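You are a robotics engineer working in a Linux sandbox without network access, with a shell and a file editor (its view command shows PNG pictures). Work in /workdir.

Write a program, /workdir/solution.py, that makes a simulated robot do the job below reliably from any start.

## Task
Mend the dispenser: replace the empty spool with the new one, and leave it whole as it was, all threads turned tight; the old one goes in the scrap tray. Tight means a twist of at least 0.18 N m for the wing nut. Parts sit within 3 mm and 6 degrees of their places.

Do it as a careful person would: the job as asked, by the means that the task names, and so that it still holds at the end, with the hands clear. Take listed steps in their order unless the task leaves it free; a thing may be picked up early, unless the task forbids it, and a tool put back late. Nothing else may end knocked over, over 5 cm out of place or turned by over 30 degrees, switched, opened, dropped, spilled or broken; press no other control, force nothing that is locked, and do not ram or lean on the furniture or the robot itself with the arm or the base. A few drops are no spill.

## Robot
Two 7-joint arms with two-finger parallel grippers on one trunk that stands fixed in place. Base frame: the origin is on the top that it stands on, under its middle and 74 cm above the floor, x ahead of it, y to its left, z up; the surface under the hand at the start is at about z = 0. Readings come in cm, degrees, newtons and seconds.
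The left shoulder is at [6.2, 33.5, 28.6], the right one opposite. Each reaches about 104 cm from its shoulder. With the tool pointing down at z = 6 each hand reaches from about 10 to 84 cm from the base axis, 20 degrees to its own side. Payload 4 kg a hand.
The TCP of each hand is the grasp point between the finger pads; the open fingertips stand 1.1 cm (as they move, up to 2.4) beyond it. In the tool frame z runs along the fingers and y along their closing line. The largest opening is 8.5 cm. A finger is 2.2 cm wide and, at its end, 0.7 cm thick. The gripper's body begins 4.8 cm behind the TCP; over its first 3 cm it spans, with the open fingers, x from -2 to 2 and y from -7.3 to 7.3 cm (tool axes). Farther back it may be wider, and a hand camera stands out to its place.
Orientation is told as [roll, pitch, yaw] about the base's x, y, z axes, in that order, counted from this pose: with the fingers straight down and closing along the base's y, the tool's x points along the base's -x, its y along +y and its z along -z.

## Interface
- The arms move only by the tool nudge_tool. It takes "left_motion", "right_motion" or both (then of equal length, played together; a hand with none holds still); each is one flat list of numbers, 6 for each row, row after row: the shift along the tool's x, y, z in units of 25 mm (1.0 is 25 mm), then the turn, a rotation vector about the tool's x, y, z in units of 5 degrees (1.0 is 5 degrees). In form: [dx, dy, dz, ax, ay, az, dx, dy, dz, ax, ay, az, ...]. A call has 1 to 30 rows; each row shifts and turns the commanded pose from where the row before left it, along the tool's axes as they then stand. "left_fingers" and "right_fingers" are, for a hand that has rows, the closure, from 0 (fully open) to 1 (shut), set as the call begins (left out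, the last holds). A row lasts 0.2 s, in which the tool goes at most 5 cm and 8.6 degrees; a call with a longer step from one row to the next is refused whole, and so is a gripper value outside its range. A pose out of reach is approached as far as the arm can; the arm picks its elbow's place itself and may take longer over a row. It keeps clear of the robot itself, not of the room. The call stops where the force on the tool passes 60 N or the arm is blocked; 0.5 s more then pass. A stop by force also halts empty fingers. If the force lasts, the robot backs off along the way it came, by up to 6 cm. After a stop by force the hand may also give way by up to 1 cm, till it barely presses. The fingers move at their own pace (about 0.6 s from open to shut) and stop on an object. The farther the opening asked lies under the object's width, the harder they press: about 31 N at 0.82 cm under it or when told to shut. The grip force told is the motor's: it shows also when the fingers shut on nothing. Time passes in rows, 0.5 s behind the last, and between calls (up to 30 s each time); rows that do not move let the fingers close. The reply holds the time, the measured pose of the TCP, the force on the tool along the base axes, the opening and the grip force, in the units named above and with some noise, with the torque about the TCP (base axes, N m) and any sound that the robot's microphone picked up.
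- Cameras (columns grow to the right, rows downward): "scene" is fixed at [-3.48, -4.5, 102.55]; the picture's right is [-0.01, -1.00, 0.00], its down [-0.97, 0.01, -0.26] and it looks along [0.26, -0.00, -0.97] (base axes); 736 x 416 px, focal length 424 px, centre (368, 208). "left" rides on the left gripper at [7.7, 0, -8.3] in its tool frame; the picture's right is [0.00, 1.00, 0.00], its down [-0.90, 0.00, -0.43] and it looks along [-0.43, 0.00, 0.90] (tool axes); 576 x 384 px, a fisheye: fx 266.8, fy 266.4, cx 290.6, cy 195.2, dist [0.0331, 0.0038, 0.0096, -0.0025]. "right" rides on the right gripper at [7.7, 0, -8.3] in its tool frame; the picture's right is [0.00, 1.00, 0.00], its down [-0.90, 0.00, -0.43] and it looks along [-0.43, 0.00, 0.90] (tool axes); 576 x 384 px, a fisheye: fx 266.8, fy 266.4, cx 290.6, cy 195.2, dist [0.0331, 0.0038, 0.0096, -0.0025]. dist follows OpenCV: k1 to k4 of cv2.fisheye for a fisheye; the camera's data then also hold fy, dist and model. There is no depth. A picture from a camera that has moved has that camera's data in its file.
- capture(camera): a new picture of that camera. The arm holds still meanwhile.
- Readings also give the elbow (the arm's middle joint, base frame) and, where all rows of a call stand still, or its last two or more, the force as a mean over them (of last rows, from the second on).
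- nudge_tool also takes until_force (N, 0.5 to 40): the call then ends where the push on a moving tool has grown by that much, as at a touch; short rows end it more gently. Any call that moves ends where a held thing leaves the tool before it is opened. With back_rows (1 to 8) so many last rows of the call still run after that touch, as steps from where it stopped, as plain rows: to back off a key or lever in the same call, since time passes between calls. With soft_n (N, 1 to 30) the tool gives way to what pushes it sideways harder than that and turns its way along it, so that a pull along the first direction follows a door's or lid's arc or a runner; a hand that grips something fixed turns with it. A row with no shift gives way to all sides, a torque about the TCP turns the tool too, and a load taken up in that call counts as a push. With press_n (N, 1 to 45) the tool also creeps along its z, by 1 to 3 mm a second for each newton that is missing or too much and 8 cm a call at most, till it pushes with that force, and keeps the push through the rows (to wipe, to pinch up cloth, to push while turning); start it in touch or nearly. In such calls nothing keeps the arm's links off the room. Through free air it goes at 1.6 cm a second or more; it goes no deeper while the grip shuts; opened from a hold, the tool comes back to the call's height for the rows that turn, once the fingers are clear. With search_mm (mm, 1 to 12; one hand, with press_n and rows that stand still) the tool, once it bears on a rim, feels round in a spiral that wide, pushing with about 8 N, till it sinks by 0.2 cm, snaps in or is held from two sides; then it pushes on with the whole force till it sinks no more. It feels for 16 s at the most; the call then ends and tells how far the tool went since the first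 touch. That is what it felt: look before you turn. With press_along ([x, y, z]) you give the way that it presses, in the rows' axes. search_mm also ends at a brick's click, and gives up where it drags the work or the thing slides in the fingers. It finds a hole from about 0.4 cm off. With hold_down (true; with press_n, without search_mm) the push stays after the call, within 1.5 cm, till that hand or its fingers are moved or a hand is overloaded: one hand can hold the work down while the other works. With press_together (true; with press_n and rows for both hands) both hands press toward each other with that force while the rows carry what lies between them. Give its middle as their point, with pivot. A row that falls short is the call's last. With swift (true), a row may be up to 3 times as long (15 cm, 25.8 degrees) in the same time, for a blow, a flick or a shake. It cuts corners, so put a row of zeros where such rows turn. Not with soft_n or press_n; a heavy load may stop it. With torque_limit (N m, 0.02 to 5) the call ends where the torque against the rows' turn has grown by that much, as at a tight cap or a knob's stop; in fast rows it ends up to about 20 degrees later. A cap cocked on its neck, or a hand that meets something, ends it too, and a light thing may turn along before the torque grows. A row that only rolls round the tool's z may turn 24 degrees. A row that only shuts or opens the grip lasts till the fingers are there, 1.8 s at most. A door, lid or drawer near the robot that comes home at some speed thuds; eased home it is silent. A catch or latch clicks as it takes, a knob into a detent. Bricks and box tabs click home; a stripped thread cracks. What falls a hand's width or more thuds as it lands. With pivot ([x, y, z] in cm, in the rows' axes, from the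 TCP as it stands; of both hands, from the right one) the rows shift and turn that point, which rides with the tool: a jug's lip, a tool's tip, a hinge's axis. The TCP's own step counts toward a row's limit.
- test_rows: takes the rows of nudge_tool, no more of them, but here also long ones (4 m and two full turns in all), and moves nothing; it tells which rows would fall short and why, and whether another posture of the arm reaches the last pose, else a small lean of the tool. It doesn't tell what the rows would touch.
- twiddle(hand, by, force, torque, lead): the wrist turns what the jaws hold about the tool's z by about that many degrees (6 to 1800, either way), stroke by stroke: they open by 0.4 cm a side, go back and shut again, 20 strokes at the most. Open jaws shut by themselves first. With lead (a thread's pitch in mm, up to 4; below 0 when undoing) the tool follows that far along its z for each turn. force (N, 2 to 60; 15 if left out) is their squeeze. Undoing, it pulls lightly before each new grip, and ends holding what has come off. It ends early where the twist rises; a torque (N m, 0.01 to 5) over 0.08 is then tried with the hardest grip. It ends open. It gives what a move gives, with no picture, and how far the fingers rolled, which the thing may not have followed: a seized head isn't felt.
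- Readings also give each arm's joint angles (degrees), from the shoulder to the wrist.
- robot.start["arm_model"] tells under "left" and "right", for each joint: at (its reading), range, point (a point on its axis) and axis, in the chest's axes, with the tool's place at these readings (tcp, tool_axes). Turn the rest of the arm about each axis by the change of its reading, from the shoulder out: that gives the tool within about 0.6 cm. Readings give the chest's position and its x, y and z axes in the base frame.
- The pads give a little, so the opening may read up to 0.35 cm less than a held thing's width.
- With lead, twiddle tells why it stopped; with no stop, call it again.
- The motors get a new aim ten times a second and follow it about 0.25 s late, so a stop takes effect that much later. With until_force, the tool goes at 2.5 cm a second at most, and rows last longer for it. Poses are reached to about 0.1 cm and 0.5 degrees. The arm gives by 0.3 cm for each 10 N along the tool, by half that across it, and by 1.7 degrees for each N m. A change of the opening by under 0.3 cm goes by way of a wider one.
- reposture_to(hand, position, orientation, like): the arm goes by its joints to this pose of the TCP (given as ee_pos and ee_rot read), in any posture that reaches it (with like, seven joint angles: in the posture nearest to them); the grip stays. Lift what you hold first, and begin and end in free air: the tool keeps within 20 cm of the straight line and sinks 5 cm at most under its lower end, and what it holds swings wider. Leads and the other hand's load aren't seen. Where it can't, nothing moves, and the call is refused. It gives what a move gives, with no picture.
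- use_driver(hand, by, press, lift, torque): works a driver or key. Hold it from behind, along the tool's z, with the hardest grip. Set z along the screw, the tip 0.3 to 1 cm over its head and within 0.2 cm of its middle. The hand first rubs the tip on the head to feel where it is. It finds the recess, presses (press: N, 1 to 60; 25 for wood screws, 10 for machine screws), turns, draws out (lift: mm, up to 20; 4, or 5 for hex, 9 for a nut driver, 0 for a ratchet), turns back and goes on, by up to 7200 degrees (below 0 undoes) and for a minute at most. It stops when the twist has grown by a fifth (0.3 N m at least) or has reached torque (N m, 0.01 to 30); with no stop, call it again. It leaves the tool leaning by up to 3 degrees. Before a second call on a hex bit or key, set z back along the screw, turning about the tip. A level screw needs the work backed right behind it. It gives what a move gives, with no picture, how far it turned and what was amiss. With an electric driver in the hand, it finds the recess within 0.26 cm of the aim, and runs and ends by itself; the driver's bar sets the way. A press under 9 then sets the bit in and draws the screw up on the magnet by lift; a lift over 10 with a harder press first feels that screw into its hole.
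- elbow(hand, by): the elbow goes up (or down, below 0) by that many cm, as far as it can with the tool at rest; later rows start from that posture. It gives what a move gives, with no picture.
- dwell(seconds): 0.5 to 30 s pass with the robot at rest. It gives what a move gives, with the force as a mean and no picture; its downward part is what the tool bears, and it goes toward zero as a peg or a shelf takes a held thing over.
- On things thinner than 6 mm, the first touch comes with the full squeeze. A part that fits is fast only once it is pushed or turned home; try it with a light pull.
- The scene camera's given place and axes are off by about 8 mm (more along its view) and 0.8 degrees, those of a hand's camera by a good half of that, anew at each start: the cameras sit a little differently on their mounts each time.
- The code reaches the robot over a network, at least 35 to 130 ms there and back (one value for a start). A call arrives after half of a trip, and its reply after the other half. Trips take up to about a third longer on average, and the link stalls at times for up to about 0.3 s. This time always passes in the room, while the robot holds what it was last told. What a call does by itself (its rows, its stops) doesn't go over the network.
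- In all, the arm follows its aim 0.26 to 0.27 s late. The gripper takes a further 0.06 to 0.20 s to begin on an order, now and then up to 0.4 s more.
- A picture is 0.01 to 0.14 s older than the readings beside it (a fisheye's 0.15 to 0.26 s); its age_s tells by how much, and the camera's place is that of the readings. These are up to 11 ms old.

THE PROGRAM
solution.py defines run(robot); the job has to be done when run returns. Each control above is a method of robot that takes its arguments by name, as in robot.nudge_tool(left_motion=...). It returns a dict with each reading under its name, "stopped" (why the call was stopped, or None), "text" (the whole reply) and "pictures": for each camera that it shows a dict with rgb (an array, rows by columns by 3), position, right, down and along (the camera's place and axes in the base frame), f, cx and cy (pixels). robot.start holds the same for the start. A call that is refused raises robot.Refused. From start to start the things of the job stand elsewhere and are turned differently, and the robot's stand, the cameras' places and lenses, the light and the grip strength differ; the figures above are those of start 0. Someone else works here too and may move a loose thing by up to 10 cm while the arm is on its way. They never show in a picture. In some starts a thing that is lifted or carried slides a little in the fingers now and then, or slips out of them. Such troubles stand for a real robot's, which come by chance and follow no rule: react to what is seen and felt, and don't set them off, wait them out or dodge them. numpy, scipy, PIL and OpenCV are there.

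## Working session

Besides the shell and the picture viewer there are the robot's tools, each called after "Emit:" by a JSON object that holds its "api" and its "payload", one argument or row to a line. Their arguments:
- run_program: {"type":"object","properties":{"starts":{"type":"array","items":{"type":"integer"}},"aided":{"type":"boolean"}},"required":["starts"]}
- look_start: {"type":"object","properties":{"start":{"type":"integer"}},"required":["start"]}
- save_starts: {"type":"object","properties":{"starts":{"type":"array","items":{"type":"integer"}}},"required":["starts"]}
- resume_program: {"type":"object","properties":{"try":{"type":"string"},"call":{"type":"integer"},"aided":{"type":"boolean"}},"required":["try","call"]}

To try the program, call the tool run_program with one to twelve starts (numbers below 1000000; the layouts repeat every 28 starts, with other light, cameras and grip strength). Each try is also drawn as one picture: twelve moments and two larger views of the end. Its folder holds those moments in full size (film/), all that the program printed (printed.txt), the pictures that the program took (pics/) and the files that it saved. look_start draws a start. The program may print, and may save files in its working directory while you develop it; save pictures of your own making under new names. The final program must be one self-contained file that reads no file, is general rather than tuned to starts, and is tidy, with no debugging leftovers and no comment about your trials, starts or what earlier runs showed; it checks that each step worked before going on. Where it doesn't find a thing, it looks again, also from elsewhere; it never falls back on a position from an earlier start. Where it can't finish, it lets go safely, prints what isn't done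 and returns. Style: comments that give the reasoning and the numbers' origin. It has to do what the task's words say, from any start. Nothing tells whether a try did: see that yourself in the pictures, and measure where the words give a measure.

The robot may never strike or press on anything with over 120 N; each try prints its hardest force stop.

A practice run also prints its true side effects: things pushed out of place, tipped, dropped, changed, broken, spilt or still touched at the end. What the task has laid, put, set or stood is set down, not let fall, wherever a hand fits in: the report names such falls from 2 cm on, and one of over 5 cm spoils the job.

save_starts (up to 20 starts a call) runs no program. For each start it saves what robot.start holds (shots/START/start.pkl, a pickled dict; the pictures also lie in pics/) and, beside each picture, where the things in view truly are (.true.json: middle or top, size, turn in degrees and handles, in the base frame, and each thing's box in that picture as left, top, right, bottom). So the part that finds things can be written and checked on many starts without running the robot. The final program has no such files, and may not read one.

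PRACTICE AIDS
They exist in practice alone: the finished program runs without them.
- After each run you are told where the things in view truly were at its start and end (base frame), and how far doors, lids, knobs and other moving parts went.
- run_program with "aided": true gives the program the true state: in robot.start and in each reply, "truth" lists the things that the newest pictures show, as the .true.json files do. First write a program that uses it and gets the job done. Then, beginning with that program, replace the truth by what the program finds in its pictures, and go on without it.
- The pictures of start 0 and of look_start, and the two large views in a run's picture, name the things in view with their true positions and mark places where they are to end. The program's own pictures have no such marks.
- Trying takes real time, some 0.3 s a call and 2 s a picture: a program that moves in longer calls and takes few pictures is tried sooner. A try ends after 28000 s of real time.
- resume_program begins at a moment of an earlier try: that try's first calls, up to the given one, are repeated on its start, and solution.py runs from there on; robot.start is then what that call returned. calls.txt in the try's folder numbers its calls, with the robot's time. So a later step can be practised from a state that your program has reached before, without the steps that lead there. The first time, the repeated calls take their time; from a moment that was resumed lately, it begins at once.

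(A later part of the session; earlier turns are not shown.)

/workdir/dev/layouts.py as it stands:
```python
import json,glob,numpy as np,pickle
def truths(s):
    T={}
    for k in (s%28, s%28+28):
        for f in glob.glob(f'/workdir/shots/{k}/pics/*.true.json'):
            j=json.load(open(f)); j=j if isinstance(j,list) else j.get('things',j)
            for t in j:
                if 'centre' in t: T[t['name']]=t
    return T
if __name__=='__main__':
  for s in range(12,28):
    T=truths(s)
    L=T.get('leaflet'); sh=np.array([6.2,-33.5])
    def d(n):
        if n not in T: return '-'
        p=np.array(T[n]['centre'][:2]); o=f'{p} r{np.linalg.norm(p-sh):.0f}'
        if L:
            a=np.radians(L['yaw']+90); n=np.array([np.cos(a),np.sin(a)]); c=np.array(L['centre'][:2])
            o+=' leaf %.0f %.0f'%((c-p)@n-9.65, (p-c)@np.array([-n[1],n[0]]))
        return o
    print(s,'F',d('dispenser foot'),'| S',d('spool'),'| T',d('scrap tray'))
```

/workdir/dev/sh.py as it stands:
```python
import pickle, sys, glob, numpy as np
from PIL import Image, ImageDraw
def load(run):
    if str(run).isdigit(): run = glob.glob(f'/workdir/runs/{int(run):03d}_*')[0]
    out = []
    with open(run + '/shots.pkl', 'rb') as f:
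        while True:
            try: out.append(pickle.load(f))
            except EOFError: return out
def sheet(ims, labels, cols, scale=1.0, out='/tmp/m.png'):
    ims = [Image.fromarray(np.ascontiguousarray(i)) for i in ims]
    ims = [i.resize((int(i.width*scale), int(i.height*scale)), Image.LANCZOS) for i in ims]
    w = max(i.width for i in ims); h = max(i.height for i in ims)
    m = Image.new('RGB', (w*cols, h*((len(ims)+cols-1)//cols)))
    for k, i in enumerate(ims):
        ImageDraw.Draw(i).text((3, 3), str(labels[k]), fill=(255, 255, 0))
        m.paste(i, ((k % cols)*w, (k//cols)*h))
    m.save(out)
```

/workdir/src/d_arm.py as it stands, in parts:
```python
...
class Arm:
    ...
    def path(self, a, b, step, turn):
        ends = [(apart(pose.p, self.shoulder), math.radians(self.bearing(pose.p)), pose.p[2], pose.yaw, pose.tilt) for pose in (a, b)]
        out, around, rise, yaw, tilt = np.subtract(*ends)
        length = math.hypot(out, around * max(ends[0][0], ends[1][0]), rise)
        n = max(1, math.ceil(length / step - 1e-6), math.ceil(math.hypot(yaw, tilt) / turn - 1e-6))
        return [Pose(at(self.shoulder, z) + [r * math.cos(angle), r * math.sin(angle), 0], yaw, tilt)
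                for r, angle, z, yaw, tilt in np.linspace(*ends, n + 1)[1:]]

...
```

```bash
cd /workdir; sed -n 331,700p src/f_job.py; cat src/z_debug.py; cat dev/off.py
```

```text
    def placings(self, place, tilts):
        for yaw in self.yaws(place):
            for cost, tilt in tilts:
                pose = self.placing(place, yaw, tilt)
                yield cost + self.crowding(pose, self.opening()), pose, None

    def release(self, body):
        arm, opening = self.arm, self.opening()
        arm.grip(opening)
        self.held, self.bodies[body.part] = None, body
        self.rise(self.hover(arm.pose, opening, max(body.top, SPINDLE * self.bench.on_spindle(body))).p[2])

    def set_down(self, place, view_first=None):
        arm = self.arm
        tilts = [(0, np.clip(tilt, -58, 55)) for tilt in self.upright_tilts() if abs(tilt) < 78] + [(20, arm.pose.tilt)]
        pose, _ = self.choose(self.placings(place, tilts))
        self.travel(pose.raised(3))
        if not arm.feel(4) or arm.p[2] > pose.p[2] + 1:
            self.check_hold()
            raise Trouble(f"the {self.held.part.name} did not come down where it should")
        self.check_hold()
        self.release(self.steadied(arm.pose.carry(self.held)))

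    def park(self):
        axis = self.bodies[FOOT].p
        spots = np.vstack([axis + r * spokes(36) for r in (13, 16, 19, 22, 26)])
        spots = spots[[27 < apart(spot, self.arm.shoulder) < 60 for spot in spots]]
        merit = np.minimum(self.bench.room(spots), 9) - 0.1 * np.linalg.norm(spots - axis, axis=1)
        self.set_down(spots[merit.argmax()])

    def scrap(self):
        tray = self.bodies[TRAY]
        view = self.look_from(at(tray.p, 16), 0)
        self.bodies[TRAY] = self.recheck(view, tray) or self.find(TRAY, tray.p)
        self.set_down(at(self.bodies[TRAY].p, FLOORS[TRAY]))
        self.confirm(OLD)

    def confirm(self, part):
        self.arm.go(self.arm.pose, still=1)
        seen = self.recheck(self.look(), self.bodies[part])
        if seen is None:
            raise Trouble(f"the {part.name} is not where it was put")
        return seen

    def over_spindle(self, yaw=None):
        arm, part = self.arm, self.held.part
        for _ in range(3):
            axis = self.bodies[FOOT].p
            tilt = min(self.upright_tilts(), key=abs)
            if yaw is None:
                pose, _ = self.choose(self.placings(at(axis, SEAT[part]), [(0, tilt)]))
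            else:
                pose = Pose(None, yaw, 0)
            self.travel(self.placing(at(axis, SPINDLE + 1), pose.yaw, pose.tilt))
            view = self.look()
            if self.check_dispenser(view):
                break
        else:
            raise Trouble("the dispenser is not where it seemed to be")
        R, guess = arm.R, Body(part, arm.p + arm.R @ self.held.p, arm.R @ self.held.R)
        give = [0.15, 0, 0.4, 0, 0, 10] if part is NUT else [0.3, 0, 0.4, 0, 0 if part is DISC else 2, 0]
        score, seen = fit([view], guess, give, R, (6, 3, 2))
        if score > 0.7 * part.least:
            self.held = Body(part, R.T @ (seen.p - arm.p), R.T @ seen.R)
        tilt = 0 if part is NUT else min(self.upright_tilts(), key=abs)
        arm.go(self.placing(at(self.bodies[FOOT].p, SPINDLE + 0.7), pose.yaw, tilt))
        arm.settle()
        self.check_hold()

    def height_held(self):
        return (self.arm.p + self.arm.R @ self.held.p)[2]

    def thread(self):
        arm, part = self.arm, self.held.part
        self.over_spindle()
        if arm.feel(1.2) or arm.feel(0.6):
            self.check_hold()
            arm.follow([arm.pose] * 3, press_n=8, search_mm=5, press_along=[float(v) for v in -arm.R[2]])
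        if self.height_held() > SEAT[part] + 0.4:
            arm.feel(self.height_held() - SEAT[part] + 0.6)
        self.check_hold()
        if abs(self.height_held() - SEAT[part]) > 0.6:
            raise Trouble(f"the {part.name} does not go down the spindle")
        self.release(resting(part, at(self.bodies[FOOT].p, SEAT[part])))
        self.confirm(part)

    # The thread

    def nut_pose(self, level, yaw):
        return Pose(at(self.bodies[FOOT].p, level + NUT_GRIP), yaw)

    def regrip(self, level, by):
        arm = self.arm
        arm.grip(5.6)
        arm.go(self.nut_pose(level, arm.pose.yaw + by), turn=12)
        arm.settle()
        arm.grip(0)
        if abs(arm.gap - NUT.width) > 0.45:
            raise Trouble("the fingers missed the hub of the wing nut")

    def engaged(self):
        arm, pose = self.arm, self.arm.pose
        before = arm.read("force")[2]
        arm.move(pose.raised(0.3), still=3)
        pull = -arm.read("force")[2]
        if arm.gap < 1.3:
            raise Trouble("the wing nut slipped out")
        if pull > 2.5:
            arm.go(pose)
        return pull > 2.5

    def unscrew(self, level):
        arm = self.arm
        for _ in range(18):
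            if level > SPINDLE - 0.1 and not self.engaged():
                return
            if arm.twist > 60:
                self.regrip(level, -180)
            by = min(180, 100 - arm.twist)
            level += PITCH * by / 360
            arm.go(self.nut_pose(level, arm.pose.yaw + by))
        raise Trouble("the wing nut does not come off")

    def screw_on(self):
        arm = self.arm
        start = arm.yaw_for(self.bodies[FOOT].p, 90)
        self.over_spindle(start)
        if not arm.feel(1.5) or abs(self.height_held() - SPINDLE) > 0.55:
            raise Trouble("the wing nut did not meet the tip of the spindle")
        self.check_hold()
        for stroke in range(4):
            if stroke:
                self.regrip(SPINDLE, 180)
            arm.go(arm.pose._replace(yaw=start - 180), press_n=5)
            if self.engaged():
                break
        else:
            raise Trouble("the wing nut does not take the thread")
        self.held, self.bodies[NUT] = None, resting(NUT, at(self.bodies[FOOT].p, SPINDLE), (0, start))
        level = SPINDLE - PITCH / 2
        for stroke in range(16):
            self.regrip(level, 180)
            level = max(SEAT[NUT], level - PITCH / 2)
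            if not arm.move(self.nut_pose(level, start - 180), torque_limit=0.14):
                if stroke < 7:
                    raise Trouble("the wing nut binds before it is down")
                return self.tighten()
        raise Trouble("the wing nut never comes down")

    def tighten(self):
        arm = self.arm
        if arm.twist < -40:
            self.regrip(SEAT[NUT], 180)
        twists = []
        while len(twists) < 14 and sum(twist > 0.3 for twist in twists) < 2:
            arm.go(self.nut_pose(SEAT[NUT], arm.pose.yaw - 5))
            twists.append(arm.read("torque")[2])
        if sum(twist > 0.22 for twist in twists) < 2:
            raise Trouble("the wing nut does not come tight")
        self.release(resting(NUT, at(self.bodies[FOOT].p, SEAT[NUT]), (0, arm.pose.yaw)))

    # The whole

    def recover(self, part):
        arm = self.arm
        arm.resync()
        if self.held and arm.gap > 1.3 and arm.move(arm.pose.raised(3), until_force=8):
            return
        self.lost, self.held = at(arm.p, 0), None
        self.bodies.pop(part, None)
        arm.grip(max(5.6, self.opening()))
        arm.move(arm.pose.raised(5))

    def shift(self, part, put):
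        self.mistakes = []
        for attempts_left in range(5, -1, -1):
            try:
                if not self.held:
                    self.fetch(part)
                return put()
            except (Trouble, self.robot.Refused) as trouble:
                print(f"{part.name}: {trouble}")
                self.recover(part)
        raise Trouble(f"gave up on the {part.name}")

    def leave(self):
        arm = self.arm
        arm.move(arm.pose.raised(max(0, 30 - arm.pose.p[2])))


STACK = Part("dispenser", 10.2, 13.0, 0.4, FOOT.drums + [(r, low + SEAT[part], high + SEAT[part]) for part in (OLD, DISC) for r, low, high in part.drums],
             [(0.44, 10.13), (0.9, 10.13)], tint=("red", 0.2, 1))


def run(robot):
    job = Job(robot)
    steps = [("find the dispenser, the new spool and the scrap tray", job.survey),
             ("take the wing nut off", lambda: job.shift(NUT, job.park)),
             ("take the brake disc off", lambda: job.shift(DISC, job.park)),
             ("put the empty spool in the scrap tray", lambda: job.shift(OLD, job.scrap)),
             ("put the new spool on", lambda: job.shift(NEW, job.thread)),
             ("put the brake disc back", lambda: job.shift(DISC, job.thread)),
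             ("screw the wing nut on and tighten it", lambda: job.shift(NUT, job.screw_on))]
    for number, (_, step) in enumerate(steps):
        try:
            step()
        except (Trouble, robot.Refused) as trouble:
            print(f"Stopped: {trouble}. Not done:", "; ".join(name for name, _ in steps[number:]))
            break
    else:
        print("The dispenser is mended.")
    job.leave()


# ---------------- development hooks (not part of the final program) ----------------
import pickle as _pk, os as _os, re as _re, time as _time, traceback as _tb
_LOG = open('log.txt', 'w'); _SHOTS = []; _LAST = {}; _TRUTH = {}; _DEPTH = [0]
_m = _re.search(r'start(\d+)', _os.getcwd()); START = int(_m.group(1)) if _m else -1
_SHORT = {'dispenser foot': 'F', 'brake disc': 'D', 'wing nut': 'N', 'empty spool': 'E', 'spool': 'S', 'scrap tray': 'T'}
_NAME = {FOOT: 'dispenser foot', DISC: 'brake disc', NUT: 'wing nut', OLD: 'empty spool', NEW: 'spool', TRAY: 'scrap tray', STACK: 'dispenser foot'}
def note(*a): print(' ' * _DEPTH[0] + ' '.join(str(x) for x in a), file=_LOG, flush=True)
def _f(v, n=2): return ' '.join(f'{x:.{n}f}' for x in v)
def _truth(r):
    out = []
    for t in r.get('truth', []) or []:
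        if t['name'] in _SHORT and 'centre' in t:
            _TRUTH[t['name']] = t
            s = f"{_SHORT[t['name']]}({_f(t['centre'], 1)} y{t['yaw']:.0f} t{t['tilt']})"
            if _LAST.get(t['name']) != s: out.append(s); _LAST[t['name']] = s
    return ' '.join(out)
def _show(x):
    if isinstance(x, Body):
        t = _TRUTH.get(_NAME.get(x.part))
        e = f" err {_f((x.middle - t['centre'])[:2])} tz {t['centre'][2]} ty {t['yaw']} tt {t['tilt']}" if t else ''
        return f"<{x.part.name} {_f(x.middle)} h{x.heading:.0f} l{x.lean:.0f}{e}>"
    if isinstance(x, Part): return x.name
    if isinstance(x, Pose): return f"P[{_f(x.p, 1)} y{x.yaw:.0f} t{x.tilt:.0f}]"
    if isinstance(x, Match): return f"{x.score:.2f}{_show(x.body)}"
    if isinstance(x, View): return f"v{getattr(x, 'picture').get('_n', 's')}"
    if isinstance(x, np.ndarray): return '[' + _f(x.ravel()[:6], 1) + ']'
    if isinstance(x, (list, tuple)): return '(' + ', '.join(_show(y) for y in x[:4]) + ')'
    if isinstance(x, float): return f'{x:.2f}'
    return str(x)[:30] if isinstance(x, (int, str, bool, type(None), np.bool_)) else type(x).__name__
def _wrap(cls, name, enter=True):
    f = getattr(cls, name)
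    def g(self, *a, **k):
        if enter: note('>', name, *map(_show, a))
        _DEPTH[0] += 1; t = _time.process_time()
        try: r = f(self, *a, **k)
        except Exception as e:
            _DEPTH[0] -= 1; note('!', name, repr(e)[:150]); raise
        _DEPTH[0] -= 1
        if r is not None or not enter: note('<', name, *([] if enter else map(_show, a)), '=', _show(r), f'[{_time.process_time() - t:.1f}s]')
        return r
    setattr(cls, name, g)
for _n in 'survey inspect find pick park scrap over_spindle thread unscrew screw_on tighten recover shift set_down'.split(): _wrap(Job, _n)
for _n in 'calibrate choose candidates recheck check_dispenser engaged'.split(): _wrap(Job, _n, False)
_fit = fit
def fit(views, body, *a, **k):
    r = _fit(views, body, *a, **k)
    note('fit', _show(views), _show(r), f'share {max(v.share(r.body) for v in views):.2f}', _f(k['mount']) if 'mount' in k else '')
    return r
_look = Job.look
def _look2(self):
    v = _look(self); a = self.arm; v.picture['_n'] = len(_SHOTS); _SHOTS.append(1)
    with open('shots.pkl', 'ab') as f:
        _pk.dump(dict(pic=v.picture, p=a.p, R=a.R, gap=a.gap, truth=self.robot.shot.get('truth'), mount=self.mount.copy(), tag=''), f)
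    return v
Job.look = _look2
class _Spy:
    def __init__(self, robot): self._r = robot; self.calls = 0; self.job = None; _truth(robot.start)
    def __getattr__(self, n): return getattr(self._r, n)
    def capture(self, **k):
        self.shot = self._r.capture(**k); self.calls += 1; note('pic', len(_SHOTS), _truth(self.shot)); return self.shot
    def nudge_tool(self, **k):
        r = self._r.nudge_tool(**k); self.calls += 1
        s = 'left' if 'left_motion' in k else 'right'
        ex = [l for l in r['text'].split('\n') if not l.startswith(('left_', 'right_', 'chest', 'clock', 'right joints', 'left joints', 'stops so far'))]
        q = r[s + '_joint angles']; o = {a[:5]: (round(b, 2) if isinstance(b, float) else b) for a, b in k.items() if 'motion' not in a}
        note(f"{r['clock']:.0f} {s[0]} n{len(k[s + '_motion']) // 6} {o or ''} p {_f(r[s + '_ee_pos'])} r {_f(r[s + '_ee_rot'], 1)} F {_f(r[s + '_force'], 1)} Tz {r[s + '_torque'][2]} gap {r[s + '_finger_gap']} q7 {q[6]:.0f} el {_f(r[s + '_elbow'], 0)}", _truth(r), *[e.replace('(right hand)', '').split('; the commanded')[0][:150] for e in ex])
        return r
_leave = Job.leave
def _leave2(self):
    b = self.bench; cv2.imwrite('bench.png', np.clip(128 + 12 * b.depth, 0, 255).astype(np.uint8)[::-1, ::-1]); _leave(self)
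Job.leave = _leave2
_run = run
def run(robot):
    try: _run(_Spy(robot))
    except Exception: note(_tb.format_exc()); raise
import sys; sys.path.insert(0,'/workdir/dev')
from sh import *
from layouts import truths
import time, types
def prog():
    m=types.ModuleType('prog'); sys.modules['prog']=m
    exec(''.join(open(f'/workdir/src/{n}.py').read() for n in 'a_head b_parts c_vision d_arm e_bench f_job'.split()), m.__dict__); return {k:v for k,v in m.__dict__.items() if not k.startswith('__')}
class Fake:
    def __init__(s,n): s.start=pickle.load(open(f'/workdir/shots/{n}/start.pkl','rb'))
def tr(s,name):
    t=[t for t in s['truth'] or [] if t['name']==name and 'centre' in t]
    return t[0] if t else None
```

```bash
cd /workdir; wc runs/020_start0/log.txt runs/020_start26/log.txt; grep -n "shift\|thread" runs/020_start0/log.txt | head -40; ls runs/020_start0 runs/020_start0/film; cat dev/sh.py
```

```text
  504 10117 46849 runs/020_start0/log.txt
  319  6215 29459 runs/020_start26/log.txt
  823 16332 76308 total
58:> shift wing nut method
310:> shift brake disc method
332:> shift empty spool method
362:> shift new spool method
404: > thread
418: ! thread Trouble('the new spool does not go down the spindle')
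421: > thread
434: ! thread Trouble('the new spool does not go down the spindle')
437: > thread
450: ! thread Trouble('the new spool does not go down the spindle')
453: > thread
467: ! thread Trouble('the new spool does not go down the spindle')
470: > thread
483: ! thread Trouble('the new spool does not go down the spindle')
486: > thread
500: ! thread Trouble('the new spool does not go down the spindle')
503:! shift Trouble('gave up on the new spool')
runs/020_start0:
bench.png
calls.txt
film
film.png
log.txt
pics
printed.txt
shots.pkl
solution.py

runs/020_start0/film:
00_0s.png
01_22s.png
02_46s.png
03_75s.png
04_118s.png
05_144s.png
06_212s.png
07_287s.png
08_394s.png
09_496s.png
10_585s.png
11_702s.png
import pickle, sys, glob, numpy as np
from PIL import Image, ImageDraw
def load(run):
    if str(run).isdigit(): run = glob.glob(f'/workdir/runs/{int(run):03d}_*')[0]
    out = []
    with open(run + '/shots.pkl', 'rb') as f:
        while True:
            try: out.append(pickle.load(f))
            except EOFError: return out
def sheet(ims, labels, cols, scale=1.0, out='/tmp/m.png'):
    ims = [Image.fromarray(np.ascontiguousarray(i)) for i in ims]
    ims = [i.resize((int(i.width*scale), int(i.height*scale)), Image.LANCZOS) for i in ims]
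    w = max(i.width for i in ims); h = max(i.height for i in ims)
    m = Image.new('RGB', (w*cols, h*((len(ims)+cols-1)//cols)))
    for k, i in enumerate(ims):
        ImageDraw.Draw(i).text((3, 3), str(labels[k]), fill=(255, 255, 0))
        m.paste(i, ((k % cols)*w, (k//cols)*h))
    m.save(out)
```

```bash
cd /workdir; sed -n 310,436p runs/020_start0/log.txt | cut -c1-260
```

```text
> shift brake disc method
 > pick brake disc
  < choose generator = (P[26.9 -5.9 10.8 y-138 t24], (5.28, False, True)) [1.1s]
  513 r n11 {'right': 0.38} p 26.83 -5.97 13.64 r 0.0 -24.1 -137.8 F -0.6 0.9 0.1 Tz -0.06 gap 5.31 q7 -4 el 21 -15 63 
  pic 39 
    fit (v39) 0.63<dispenser 26.52 -6.26 0.75 h24 l0 err -0.08 0.04 tz 4.9 ty -65.0 tt 0> share 0.62 
   < recheck v39 <dispenser 26.53 -6.27 0.75 h24 l0 err -0.07 0.03 tz 4.9 ty -65.0 tt 0> = <dispenser 26.52 -6.26 0.75 h24 l0 err -0.08 0.04 tz 4.9 ty -65.0 tt 0> [0.1s]
  < check_dispenser v39 = True [0.1s]
   fit (v39) 0.72<brake disc 26.52 -6.31 8.50 h0 l0 err 0.02 -0.01 tz 8.5 ty -65.0 tt 0> share 0.00 
  < recheck v39 <brake disc 26.53 -6.27 8.50 h0 l0 err 0.03 0.03 tz 8.5 ty -65.0 tt 0> = <brake disc 26.52 -6.31 8.50 h0 l0 err 0.02 -0.01 tz 8.5 ty -65.0 tt 0> [0.0s]
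  514 r n1  p 26.83 -5.97 13.65 r 0.0 -24.1 -137.8 F 0.0 -0.2 0.0 Tz -0.03 gap 5.31 q7 -4 el 21 -14 63 
  517 r n12 {'until': 6} p 26.85 -5.92 10.71 r 0.0 -24.1 -137.8 F -0.7 0.7 -0.6 Tz 0.02 gap 5.31 q7 -4 el 22 -14 62 
  518 r n3 {'right': 1.0} p 26.90 -5.89 10.72 r 0.0 -24.1 -137.8 F -0.5 -0.1 -0.3 Tz -0.01 gap 3.62 q7 -4 el 22 -14 62 D(26.5 -6.2 8.5 y-65 t0)
  520 r n3  p 26.92 -5.89 13.90 r 0.0 -24.0 -137.8 F -0.3 -0.4 -0.2 Tz -0.04 gap 3.62 q7 -4 el 21 -15 64 D(26.5 -6.3 11.7 y-65 t0)
 < pick = True [1.5s]
 > park
  > set_down [9.8 13.6 0.0]
   < choose generator = (P[10.0 14.1 2.8 y-115 t24], None) [0.5s]
   525 r n20  p 10.11 14.17 5.86 r 0.0 -24.2 -115.0 F -0.2 1.6 -0.9 Tz -0.01 gap 3.62 q7 -15 el 13 1 53 D(9.9 13.7 3.6 y-42 t0)
   528 r n14 {'until': 4} p 10.12 14.20 2.81 r 0.0 -24.2 -115.0 F 0.2 -0.1 1.0 Tz -0.01 gap 3.62 q7 -15 el 14 2 51 D(9.9 13.7 0.6 y-42 t0) stopped in row 10 : the force on the tool changed by as much as was asked
   529 r n3 {'right': 0.39} p 10.12 14.20 2.81 r 0.0 -24.2 -115.0 F 0.2 0.5 -0.1 Tz 0.01 gap 5.24 q7 -15 el 14 2 51 
   530 r n2  p 10.11 14.16 5.04 r 0.0 -24.2 -115.0 F 0.9 1.1 0.9 Tz 0.01 gap 5.24 q7 -15 el 14 1 52 
> shift empty spool method
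 > pick empty spool
  < choose generator = (P[26.5 -6.3 8.1 y-128 t0], (7.17, False, True)) [1.1s]
  536 r n15 {'right': 0.16} p 26.54 -6.34 12.80 r -0.3 -0.1 -127.3 F -0.3 0.0 0.2 Tz 0.01 gap 7.22 q7 1 el 15 -22 68 
  pic 40 
    fit (v40) 0.67<dispenser 26.55 -6.30 0.75 h24 l0 err -0.05 0.00 tz 4.9 ty -65.0 tt 0> share 0.57 
   < recheck v40 <dispenser 26.53 -6.27 0.75 h24 l0 err -0.07 0.03 tz 4.9 ty -65.0 tt 0> = <dispenser 26.55 -6.30 0.75 h24 l0 err -0.05 0.00 tz 4.9 ty -65.0 tt 0> [0.1s]
  < check_dispenser v40 = True [0.1s]
   fit (v40) 0.77<empty spool 26.52 -6.31 5.00 h-1 l0 err 0.02 -0.01 tz 5.0 ty -65.0 tt 0> share 0.00 
  < recheck v40 <empty spool 26.53 -6.27 5.00 h0 l0 err 0.03 0.03 tz 5.0 ty -65.0 tt 0> = <empty spool 26.52 -6.31 5.00 h-1 l0 err 0.02 -0.01 tz 5.0 ty -65.0 tt 0> [0.1s]
  537 r n1  p 26.54 -6.34 12.80 r -0.3 -0.1 -127.3 F 0.2 -0.3 -0.7 Tz -0.02 gap 7.22 q7 1 el 15 -22 68 
  541 r n16 {'until': 6} p 26.58 -6.27 8.04 r -0.3 -0.2 -127.3 F 0.7 0.0 0.7 Tz 0.0 gap 7.22 q7 1 el 18 -19 66 
  542 r n3 {'right': 1.0} p 26.58 -6.27 8.04 r -0.3 -0.2 -127.3 F 0.3 0.0 0.2 Tz 0.03 gap 5.46 q7 1 el 18 -19 66 E(26.6 -6.3 5.0 y-65 t0)
  544 r n6  p 26.71 -6.32 16.95 r -0.3 -0.2 -127.3 F 0.7 -0.7 -1.1 Tz 0.0 gap 5.46 q7 1 el 13 -25 69 E(26.7 -6.3 13.9 y-65 t0)
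 < pick = True [1.5s]
 > scrap
  548 r n17  p 28.75 16.76 16.06 r -0.3 0.0 -114.6 F 0.9 -0.1 -0.2 Tz -0.03 gap 5.46 q7 -1 el 19 -9 61 E(28.7 16.7 13.0 y-52 t0)
  pic 41 
   fit (v41) 0.68<scrap tray 28.68 17.15 1.25 h0 l0 err 0.18 0.15 tz 1.3 ty -90.0 tt 0> share 0.85 
  < recheck v41 <scrap tray 28.71 16.76 1.25 h0 l0 err 0.21 -0.24 tz 1.3 ty -90.0 tt 0> = <scrap tray 28.68 17.15 1.25 h0 l0 err 0.18 0.15 tz 1.3 ty -90.0 tt 0> [0.1s]
  > set_down [28.7 17.1 0.4]
   < choose generator = (P[28.7 17.2 6.3 y-114 t0], None) [0.3s]
   551 r n8  p 28.60 17.19 9.37 r -0.3 -0.2 -114.1 F 0.0 0.7 -0.9 Tz -0.02 gap 5.46 q7 -1 el 20 -7 58 E(28.6 17.2 6.3 y-51 t0)
   554 r n14 {'until': 4} p 28.70 17.20 6.35 r -0.3 -0.1 -114.1 F -0.1 -0.5 1.3 Tz -0.01 gap 5.46 q7 -1 el 20 -6 57 E(28.7 17.2 3.3 y-51 t0) stopped in row 10 : the force on the tool changed by as much as was asked
   555 r n3 {'right': 0.17} p 28.66 17.12 6.30 r 0.2 0.0 -114.1 F -0.2 -0.1 -0.4 Tz -0.03 gap 7.11 q7 -2 el 20 -6 57 
   556 r n2  p 28.66 17.20 9.48 r 0.1 0.1 -114.1 F 0.2 -0.3 0.8 Tz 0.0 gap 7.11 q7 -2 el 19 -7 59 
  557 r n2  p 28.65 17.20 9.44 r 0.2 0.0 -114.1 F -0.1 -0.5 1.0 Tz 0.0 gap 7.11 q7 -2 el 19 -7 59 
  pic 42 
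   fit (v42) 0.72<empty spool 28.66 17.11 3.30 h13 l0 err -0.04 -0.09 tz 3.3 ty -51.0 tt 0> share 0.00 
  < recheck v42 <empty spool 28.69 17.17 3.30 h13 l0 err -0.01 -0.03 tz 3.3 ty -51.0 tt 0> = <empty spool 28.66 17.11 3.30 h13 l0 err -0.04 -0.09 tz 3.3 ty -51.0 tt 0> [0.1s]
> shift new spool method
 > pick new spool
  < choose generator = (P[12.1 -18.8 5.9 y-113 t24], (7.19, False, True)) [1.0s]
  563 r n18 {'right': 0.15} p 12.05 -18.71 9.41 r 0.2 -24.3 -113.2 F 0.5 -0.1 0.9 Tz -0.02 gap 7.21 q7 -3 el 14 -18 67 S(5.6 -17.0 2.9 y-31 t0)
  pic 43 
   fit (v43) 0.09<new spool 12.16 -17.93 2.90 h5 l0 err 6.56 -0.93 tz 2.9 ty -31.0 tt 0> share 0.00 
  < recheck v43 <new spool 11.94 -19.10 2.90 h5 l0 err 6.34 -2.10 tz 2.9 ty -31.0 tt 0> = None [0.1s]
  > find new spool [11.9 -19.1 2.9]
   567 r n15 {'right': 0.0} p 11.91 -19.05 18.65 r -0.2 -0.1 -28.2 F 0.1 0.6 -0.9 Tz 0.03 gap 8.48 q7 84 el 4 -41 70 
   pic 44 
   < candidates v44 new spool [11.9 -19.1 18.0] 24.00 = () [0.1s]
   574 r n25 {'right': 0.0} p 11.89 -19.07 18.67 r 0.2 0.2 161.7 F -0.3 0.0 0.2 Tz -0.03 gap 8.48 q7 -72 el -2 -39 70 
   pic 45 
   < candidates v45 new spool [11.9 -19.1 18.0] 24.00 = (<new spool 5.59 -17.14 2.90 h0 l0 err -0.01 -0.14 tz 2.9 ty -31.0 tt 0>) [1.7s]
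   > inspect <new spool 5.59 -17.14 2.90 h0 l0 err -0.01 -0.14 tz 2.9 ty -31.0 tt 0>
    578 r n9 {'right': 0.0} p 5.49 -16.98 17.97 r 0.1 0.0 -163.6 F -0.4 -0.4 0.6 Tz 0.01 gap 8.48 q7 -59 el 0 -40 70 
    pic 46 
    584 r n23 {'right': 0.0} p 5.56 -17.14 17.86 r 0.1 -0.1 -88.8 F 0.7 0.1 0.7 Tz 0.0 gap 8.48 q7 8 el 3 -40 70 
    pic 47 
    591 r n23 {'right': 0.0} p 5.55 -17.28 17.93 r -0.3 -0.3 -13.9 F 0.3 0.1 1.2 Tz 0.01 gap 8.48 q7 76 el 6 -40 70 
    pic 48 
    fit (v46, v47, v48) 0.79<new spool 5.53 -16.99 2.91 h5 l0 err -0.07 0.01 tz 2.9 ty -31.0 tt 0> share 0.06 
    fit (v46, v47, v48) 0.79<new spool 5.53 -16.99 2.91 h5 l0 err -0.07 0.01 tz 2.9 ty -31.0 tt 0> share 0.06 
    fit (v46, v47, v48) 0.79<new spool 5.53 -16.99 2.91 h5 l0 err -0.07 0.01 tz 2.9 ty -31.0 tt 0> share 0.06 
    fit (v46, v47, v48) 0.36<new spool 5.42 -17.33 2.90 h69 l90 err -0.18 -0.33 tz 2.9 ty -31.0 tt 0> share 0.06 
    fit (v46, v47, v48) 0.34<new spool 5.30 -17.18 3.13 h31 l86 err -0.30 -0.18 tz 2.9 ty -31.0 tt 0> share 0.06 
    fit (v46, v47, v48) 0.34<new spool 5.96 -17.08 2.80 h11 l85 err 0.36 -0.08 tz 2.9 ty -31.0 tt 0> share 0.06 
   < inspect = <new spool 5.53 -16.99 2.90 h5 l0 err -0.07 0.01 tz 2.9 ty -31.0 tt 0> [5.4s]
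  < find = <new spool 5.53 -16.99 2.90 h5 l0 err -0.07 0.01 tz 2.9 ty -31.0 tt 0> [8.0s]
  < choose generator = (P[5.8 -16.7 5.9 y-128 t24], (7.22, False, True)) [0.9s]
  606 r n30 {'right': 0.15} p 5.78 -16.64 9.23 r 0.2 -23.9 -128.5 F 0.1 -0.9 -0.4 Tz 0.01 gap 7.27 q7 -18 el 14 -18 67 
  607 r n1 {'right': 0.15} p 5.79 -16.64 9.25 r 0.2 -23.8 -128.5 F 0.3 0.1 0.1 Tz -0.04 gap 7.27 q7 -18 el 14 -18 67 
  pic 49 
   fit (v49) 0.79<new spool 5.55 -17.01 2.90 h4 l0 err -0.05 -0.01 tz 2.9 ty -31.0 tt 0> share 0.36 
  < recheck v49 <new spool 5.53 -16.99 2.90 h5 l0 err -0.07 0.01 tz 2.9 ty -31.0 tt 0> = <new spool 5.55 -17.01 2.90 h4 l0 err -0.05 -0.01 tz 2.9 ty -31.0 tt 0> [0.2s]
  608 r n1  p 5.78 -16.64 9.24 r 0.2 -23.9 -128.5 F -0.5 0.6 -0.4 Tz 0.01 gap 7.27 q7 -18 el 14 -18 67 
  609 r n2  p 5.78 -16.64 9.24 r 0.2 -23.9 -128.5 F -0.2 -0.5 -0.3 Tz -0.04 gap 7.27 q7 -18 el 14 -18 67 
  610 r n2  p 5.78 -16.74 9.15 r 0.2 -23.9 -128.5 F -0.3 -0.1 -0.3 Tz -0.01 gap 7.27 q7 -18 el 14 -18 67 
  613 r n13 {'until': 6} p 5.80 -16.72 5.92 r 0.2 -23.9 -128.5 F 0.3 -0.3 -0.6 Tz -0.01 gap 7.27 q7 -17 el 15 -14 65 
  615 r n3 {'right': 1.0} p 5.87 -16.70 5.93 r 0.2 -23.9 -128.5 F 0.4 0.2 -0.3 Tz -0.02 gap 5.52 q7 -17 el 15 -14 65 S(5.6 -17.1 2.9 y-30 t0)
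  616 r n2  p 5.86 -16.85 7.78 r 0.2 -23.9 -128.5 F -0.7 0.5 -0.6 Tz 0.02 gap 5.52 q7 -17 el 15 -16 66 S(5.6 -17.2 4.7 y-30 t0)
 < pick = True [14.0s]
 > thread
  > over_spindle
   < choose generator = (P[26.8 -5.9 8.0 y-128 t24], None) [0.1s]
   625 r n30  p 16.45 -8.01 20.54 r 0.2 -24.0 -128.0 F -0.5 0.0 -0.9 Tz 0.04 gap 5.52 q7 -11 el 14 -21 68 S(16.2 -8.3 17.5 y-30 t0)
   628 r n13  p 26.74 -5.93 16.83 r 0.2 -24.0 -128.0 F 0.5 0.3 -0.5 Tz -0.01 gap 5.52 q7 -1 el 20 -16 64 S(26.5 -6.3 13.8 y-30 t0)
   pic 50 
     fit (v50) 0.83<dispenser 26.48 -6.29 0.75 h25 l0 err -0.12 0.01 tz 4.9 ty -65.0 tt 0> share 0.84 
    < recheck v50 <dispenser 26.53 -6.27 0.75 h24 l0 err -0.07 0.03 tz 4.9 ty -65.0 tt 0> = <dispenser 26.48 -6.29 0.75 h25 l0 err -0.12 0.01 tz 4.9 ty -65.0 tt 0> [0.1s]
   < check_dispenser v50 = True [0.1s]
   fit (v50) 0.76<new spool 26.60 -6.12 13.89 h5 l1 err 0.10 0.18 tz 13.8 ty -30.0 tt 0> share 0.52 
   630 r n1  p 26.61 -6.18 16.46 r 0.0 -22.9 -127.9 F -0.1 0.2 -0.3 Tz -0.01 gap 5.52 q7 -1 el 20 -17 65 S(26.4 -6.5 13.4 y-30 t1)
  632 r n9 {'until': 4} p 26.66 -6.19 15.16 r 0.0 -22.9 -127.9 F -1.4 -0.3 -0.2 Tz 0.04 gap 5.52 q7 -1 el 20 -16 64 S(26.4 -6.5 12.1 y-30 t1)
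  634 r n5 {'until': 4} p 26.63 -6.19 14.58 r 0.0 -22.9 -127.9 F 1.1 0.0 -0.7 Tz -0.01 gap 5.52 q7 -1 el 21 -16 64 S(26.4 -6.5 11.5 y-30 t2)
  636 r n21 {'until': 4} p 26.64 -6.24 12.19 r 0.0 -22.6 -127.9 F 2.6 1.4 -1.2 Tz -0.02 gap 5.52 q7 -1 el 21 -15 63 S(26.5 -6.4 9.2 y-29 t4) stopped in row 7 : the force on the tool changed by as much as was asked
 ! thread Trouble('the new spool does not go down the spindle')
 > recover new spool
  638 r n2 {'until': 8} p 26.50 -6.22 15.27 r 0.0 -22.8 -127.9 F -0.1 -0.7 -0.4 Tz 0.0 gap 5.52 q7 -1 el 20 -16 64 F(26.5 -6.3 4.9 y-65 t0) S(26.4 -6.4 12.2 y-29 t5)
 > thread
  > over_spindle
   < choose generator = (P[26.6 -6.1 7.9 y-128 t23], None) [0.2s]
   640 r n5  p 26.61 -6.08 16.65 r 0.3 -23.2 -127.5 F 0.2 -0.5 -0.1 Tz -0.03 gap 5.52 q7 -1 el 20 -17 65 S(26.5 -6.2 13.6 y-29 t5)
   pic 51 
     fit (v51) 0.81<dispenser 26.44 -6.31 0.75 h24 l0 err -0.06 -0.01 tz 4.9 ty -65.0 tt 0> share 0.82 
    < recheck v51 <dispenser 26.53 -6.27 0.75 h24 l0 err 0.03 0.03 tz 4.9 ty -65.0 tt 0> = <dispenser 26.44 -6.31 0.75 h24 l0 err -0.06 -0.01 tz 4.9 ty -65.0 tt 0> [0.1s]
   < check_dispenser v51 = True [0.1s]
   fit (v51) 0.77<new spool 26.59 -6.13 13.73 h5 l3 err 0.09 0.07 tz 13.6 ty -29.0 tt 5> share 0.57 
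   641 r n1  p 26.66 -6.06 16.31 r 0.1 -26.9 -127.4 F 0.2 -0.3 -0.4 Tz 0.0 gap 5.52 q7 -1 el 21 -15 63 S(26.4 -6.4 13.3 y-29 t1)
  643 r n9 {'until': 4} p 26.68 -6.11 15.16 r 0.1 -26.9 -127.4 F 1.2 -0.1 -1.0 Tz 0.04 gap 5.52 q7 -1 el 22 -15 63 S(26.4 -6.4 12.2 y-29 t1)
  645 r n5 {'until': 4} p 26.69 -6.03 14.56 r 0.1 -27.0 -127.4 F -1.4 0.3 -0.6 Tz 0.0 gap 5.52 q7 -1 el 22 -14 63 S(26.4 -6.3 11.6 y-29 t1)
  648 r n21 {'until': 4} p 26.75 -5.97 8.91 r 0.1 -26.9 -127.4 F 0.8 0.8 0.1 Tz -0.03 gap 5.52 q7 -1 el 24 -12 60 S(26.5 -6.3 5.9 y-29 t1) stopped in row 14 : the force on the tool changed by as much as was asked
 ! thread Trouble('the new spool does not go down the spindle')
 > recover new spool
  650 r n2 {'until': 8} p 26.76 -6.06 11.88 r 0.1 -26.8 -127.4 F 0.8 2.0 -0.6 Tz -0.02 gap 5.52 q7 -1 el 23 -13 62 S(26.5 -6.3 8.9 y-29 t2)
```

```bash
cd /workdir; grep -n "" runs/020_start0/calls.txt | sed -n '1,4p'; awk '{print}' runs/020_start0/calls.txt | grep -n " 62[0-9]\.\| 63[0-2]\." | cut -c1-160; sed -n 437,504p runs/020_start0/log.txt | grep "until': 4" | cut -c1-200; sed -n 58,100p runs/020_start0/log.txt | cut -c1-200
```

```text
1:1 1.1 s nudge_tool
2:2 6.4 s nudge_tool
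3:3 6.5 s capture
4:4 6.7 s capture
232:232 625.0 s nudge_tool
233:233 628.3 s nudge_tool
234:234 628.4 s capture
235:235 629.5 s nudge_tool
236:236 632.0 s nudge_tool
  657 r n9 {'until': 4} p 26.59 -6.12 15.16 r 0.0 -27.7 -127.3 F 0.2 0.0 -0.2 Tz 0.0 gap 5.52 q7 -1 el 22 -15 63 S(26.3 -6.4 12.2 y-29 t2)
  659 r n5 {'until': 4} p 26.61 -6.12 14.53 r 0.0 -27.7 -127.3 F 0.0 -0.6 -0.7 Tz -0.05 gap 5.52 q7 -1 el 22 -14 63 S(26.4 -6.4 11.5 y-29 t2)
  661 r n21 {'until': 4} p 26.74 -6.11 11.06 r 0.2 -27.6 -127.4 F 3.6 1.6 -3.2 Tz -0.01 gap 5.52 q7 -2 el 23 -13 61 S(26.5 -6.3 8.1 y-29 t3) stopped in row 9 : the force on the tool changed by as much
  670 r n9 {'until': 4} p 26.62 -6.11 15.15 r 0.1 -29.3 -127.9 F 0.4 0.2 -1.4 Tz 0.03 gap 5.52 q7 -2 el 23 -14 62 S(26.3 -6.4 12.2 y-29 t2)
  672 r n5 {'until': 4} p 26.66 -6.18 14.53 r 0.1 -29.3 -127.9 F 0.8 0.8 -0.5 Tz -0.01 gap 5.49 q7 -2 el 23 -14 62 S(26.4 -6.4 11.5 y-29 t2)
  674 r n21 {'until': 4} p 26.75 -6.07 10.68 r 0.2 -29.2 -128.0 F 2.7 2.0 -0.9 Tz 0.02 gap 5.49 q7 -2 el 24 -12 60 S(26.5 -6.3 7.7 y-29 t2) stopped in row 10 : the force on the tool changed by as much
  683 r n9 {'until': 4} p 26.64 -6.16 15.13 r -0.3 -30.5 -127.2 F 2.2 -0.2 -0.1 Tz -0.01 gap 5.49 q7 -2 el 23 -14 62 S(26.4 -6.4 12.2 y-28 t2)
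  684 r n5 {'until': 4} p 26.63 -6.20 14.49 r -0.4 -30.7 -127.2 F 1.5 -0.1 0.5 Tz 0.01 gap 5.49 q7 -2 el 23 -14 62 S(26.3 -6.4 11.5 y-28 t3)
  686 r n20 {'until': 4} p 26.70 -6.15 11.78 r 0.2 -30.4 -127.5 F 2.8 0.2 -1.9 Tz 0.0 gap 5.49 q7 -2 el 24 -13 61 S(26.5 -6.4 8.8 y-28 t3) stopped in row 7 : the force on the tool changed by as much a
  695 r n9 {'until': 4} p 26.65 -6.12 15.18 r 0.0 -32.4 -127.5 F 1.9 -0.3 -1.1 Tz 0.03 gap 5.49 q7 -2 el 24 -13 61 S(26.4 -6.4 12.2 y-28 t2)
  697 r n5 {'until': 4} p 26.63 -6.13 14.64 r 0.0 -32.4 -127.5 F 3.2 0.0 -0.3 Tz 0.01 gap 5.49 q7 -2 el 24 -13 61 S(26.3 -6.4 11.7 y-28 t3)
  698 r n21 {'until': 4} p 26.64 -6.17 14.23 r 0.2 -32.6 -127.6 F -0.5 -0.4 0.1 Tz -0.01 gap 5.49 q7 -2 el 24 -13 61 S(26.4 -6.4 11.3 y-28 t3) stopped in row 3 : the force on the tool changed by as mu
> shift wing nut method
 > pick wing nut
  < choose generator = (P[26.5 -6.3 11.8 y-154 t0], (6.00, True, False)) [0.6s]
  70 r n18 {'right': 0.29} p 26.46 -6.19 14.76 r 0.0 0.1 -154.2 F -0.4 0.1 0.6 Tz 0.01 gap 6.02 q7 -29 el 14 -24 69 
  pic 13 
    fit (v13) 0.69<dispenser 26.52 -6.28 0.75 h24 l0 err -0.08 0.02 tz 4.9 ty -65.0 tt 0> share 0.56 
   < recheck v13 <dispenser 26.53 -6.27 0.75 h24 l0 err -0.07 0.03 tz 4.9 ty -65.0 tt 0> = <dispenser 26.52 -6.28 0.75 h24 l0 err -0.08 0.02 tz 4.9 ty -65.0 tt 0> [0.1s]
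  < check_dispenser v13 = True [0.1s]
   fit (v13) 0.50<wing nut 26.53 -6.30 10.20 h115 l0 err -0.07 -0.00 tz 10.2 ty -65.0 tt 0> share 0.00 
  < recheck v13 <wing nut 26.53 -6.27 10.20 h116 l0 err -0.07 0.03 tz 10.2 ty -65.0 tt 0> = <wing nut 26.53 -6.30 10.20 h115 l0 err -0.07 -0.00 tz 10.2 ty -65.0 tt 0> [0.1s]
  71 r n1  p 26.46 -6.19 14.76 r 0.0 0.1 -154.2 F 0.0 -1.1 -0.7 Tz -0.03 gap 6.02 q7 -29 el 14 -24 69 
  72 r n2  p 26.57 -6.31 14.67 r 0.0 0.1 -154.2 F 1.4 -0.8 0.1 Tz -0.01 gap 6.02 q7 -28 el 14 -24 69 
  75 r n12 {'until': 6} p 26.51 -6.23 11.78 r 0.0 0.1 -154.2 F 0.6 -0.5 -0.6 Tz 0.04 gap 6.02 q7 -29 el 16 -22 68 
  77 r n3 {'right': 1.0} p 26.53 -6.26 11.81 r 0.0 0.1 -154.2 F 0.1 -0.1 0.4 Tz -0.01 gap 4.35 q7 -29 el 16 -22 68 
  > unscrew 9.10
   81 r n16  p 26.58 -6.28 11.85 r 0.0 -0.1 -27.7 F -0.5 -2.7 0.7 Tz -0.02 gap 4.35 q7 75 el 23 -26 66 N(26.6 -6.3 10.2 y62 t0)
   82 r n3 {'right': 0.34} p 26.63 -6.18 11.89 r 0.0 -0.1 -27.6 F 0.4 -0.6 0.4 Tz 0.02 gap 5.65 q7 75 el 23 -26 66 
   86 r n15  p 26.67 -6.22 11.90 r -0.3 0.0 152.2 F 0.1 -0.7 -0.5 Tz -0.04 gap 5.65 q7 -74 el 14 -20 68 
   87 r n2  p 26.58 -6.26 11.89 r -0.3 0.0 152.3 F 0.7 -0.6 -1.0 Tz 0.03 gap 5.65 q7 -74 el 14 -20 68 
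   89 r n3 {'right': 1.0} p 26.53 -6.27 11.93 r -0.3 0.2 152.2 F -0.3 0.6 -0.6 Tz 0.01 gap 4.36 q7 -74 el 14 -20 68 
  ! unscrew Trouble('the fingers missed the hub of the wing nut')
 ! pick Trouble('the fingers missed the hub of the wing nut')
 > recover wing nut
  90 r n3 {'right': 0.3} p 26.54 -6.26 11.93 r 0.3 0.0 152.2 F -0.5 0.7 -0.5 Tz 0.0 gap 5.91 q7 -74 el 14 -20 68 
  91 r n2  p 26.44 -6.14 17.05 r 0.2 0.0 152.2 F -0.1 0.0 -0.1 Tz 0.01 gap 5.91 q7 -76 el 12 -24 69 
 > pick wing nut
  > find wing nut [26.5 -6.3 0.0]
   93 r n5 {'right': 0.0} p 26.53 -6.22 18.01 r 0.2 0.0 147.4 F 0.7 0.2 0.4 Tz 0.0 gap 8.54 q7 -81 el 11 -25 69 
   pic 14 
   < candidates v14 wing nut [26.5 -6.3 18.0] 24.00 = (<wing nut 26.53 -6.27 10.20 h60 l0 err -0.07 0.03 tz 10.2 ty 62.0 tt 0>, <wing nut 22.66 -8.19 2.21 h150 l90 err -3.94 -1.89 tz 10.2 ty 62.0 tt 0
   > inspect <wing nut 26.53 -6.27 10.20 h60 l0 err -0.07 0.03 tz 10.2 ty 62.0 tt 0>
    118 r n6 {'right': 0.0} p 26.52 -6.27 16.07 r 0.3 0.0 157.3 F 0.2 0.1 0.1 Tz -0.01 gap 8.54 q7 -71 el 12 -23 69 
    pic 15 
    122 r n13 {'right': 0.0} p 26.54 -6.30 16.02 r 0.0 -0.2 -127.4 F 0.9 0.4 -0.7 Tz 0.02 gap 8.54 q7 -2 el 14 -24 69 
    pic 16 
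    125 r n13 {'right': 0.0} p 26.55 -6.26 16.06 r -0.3 -0.1 -52.5 F 0.3 0.1 0.2 Tz 0.05 gap 8.54 q7 66 el 16 -26 69 
    pic 17 
    fit (v15, v16, v17) 0.50<wing nut 26.55 -6.29 10.27 h62 l1 err -0.05 0.01 tz 10.2 ty 62.0 tt 0> share 0.00 
    fit (v15, v16, v17) 0.50<wing nut 26.55 -6.28 10.27 h62 l1 err -0.05 0.02 tz 10.2 ty 62.0 tt 0> share 0.00 
    fit (v15, v16, v17) 0.50<wing nut 26.55 -6.28 10.27 h62 l1 err -0.05 0.02 tz 10.2 ty 62.0 tt 0> share 0.00 
   < inspect = <wing nut 26.55 -6.28 10.27 h62 l0 err -0.05 0.02 tz 10.2 ty 62.0 tt 0> [1.1s]
  < find = <wing nut 26.55 -6.28 10.27 h62 l0 err -0.05 0.02 tz 10.2 ty 62.0 tt 0> [25.8s]
  < choose generator = (P[26.6 -6.3 11.8 y-208 t0], (6.00, True, False)) [0.9s]
```

```bash
cd /workdir; python - <<'E'
import sys; sys.path.insert(0,'dev')
from sh import *
S=load('/workdir/runs/020_start0')
idx=[3,5,12,39,49,50]
sheet([S[i]['pic']['rgb'] for i in idx],idx,3,0.9)
E
```

```text
(no output)
```

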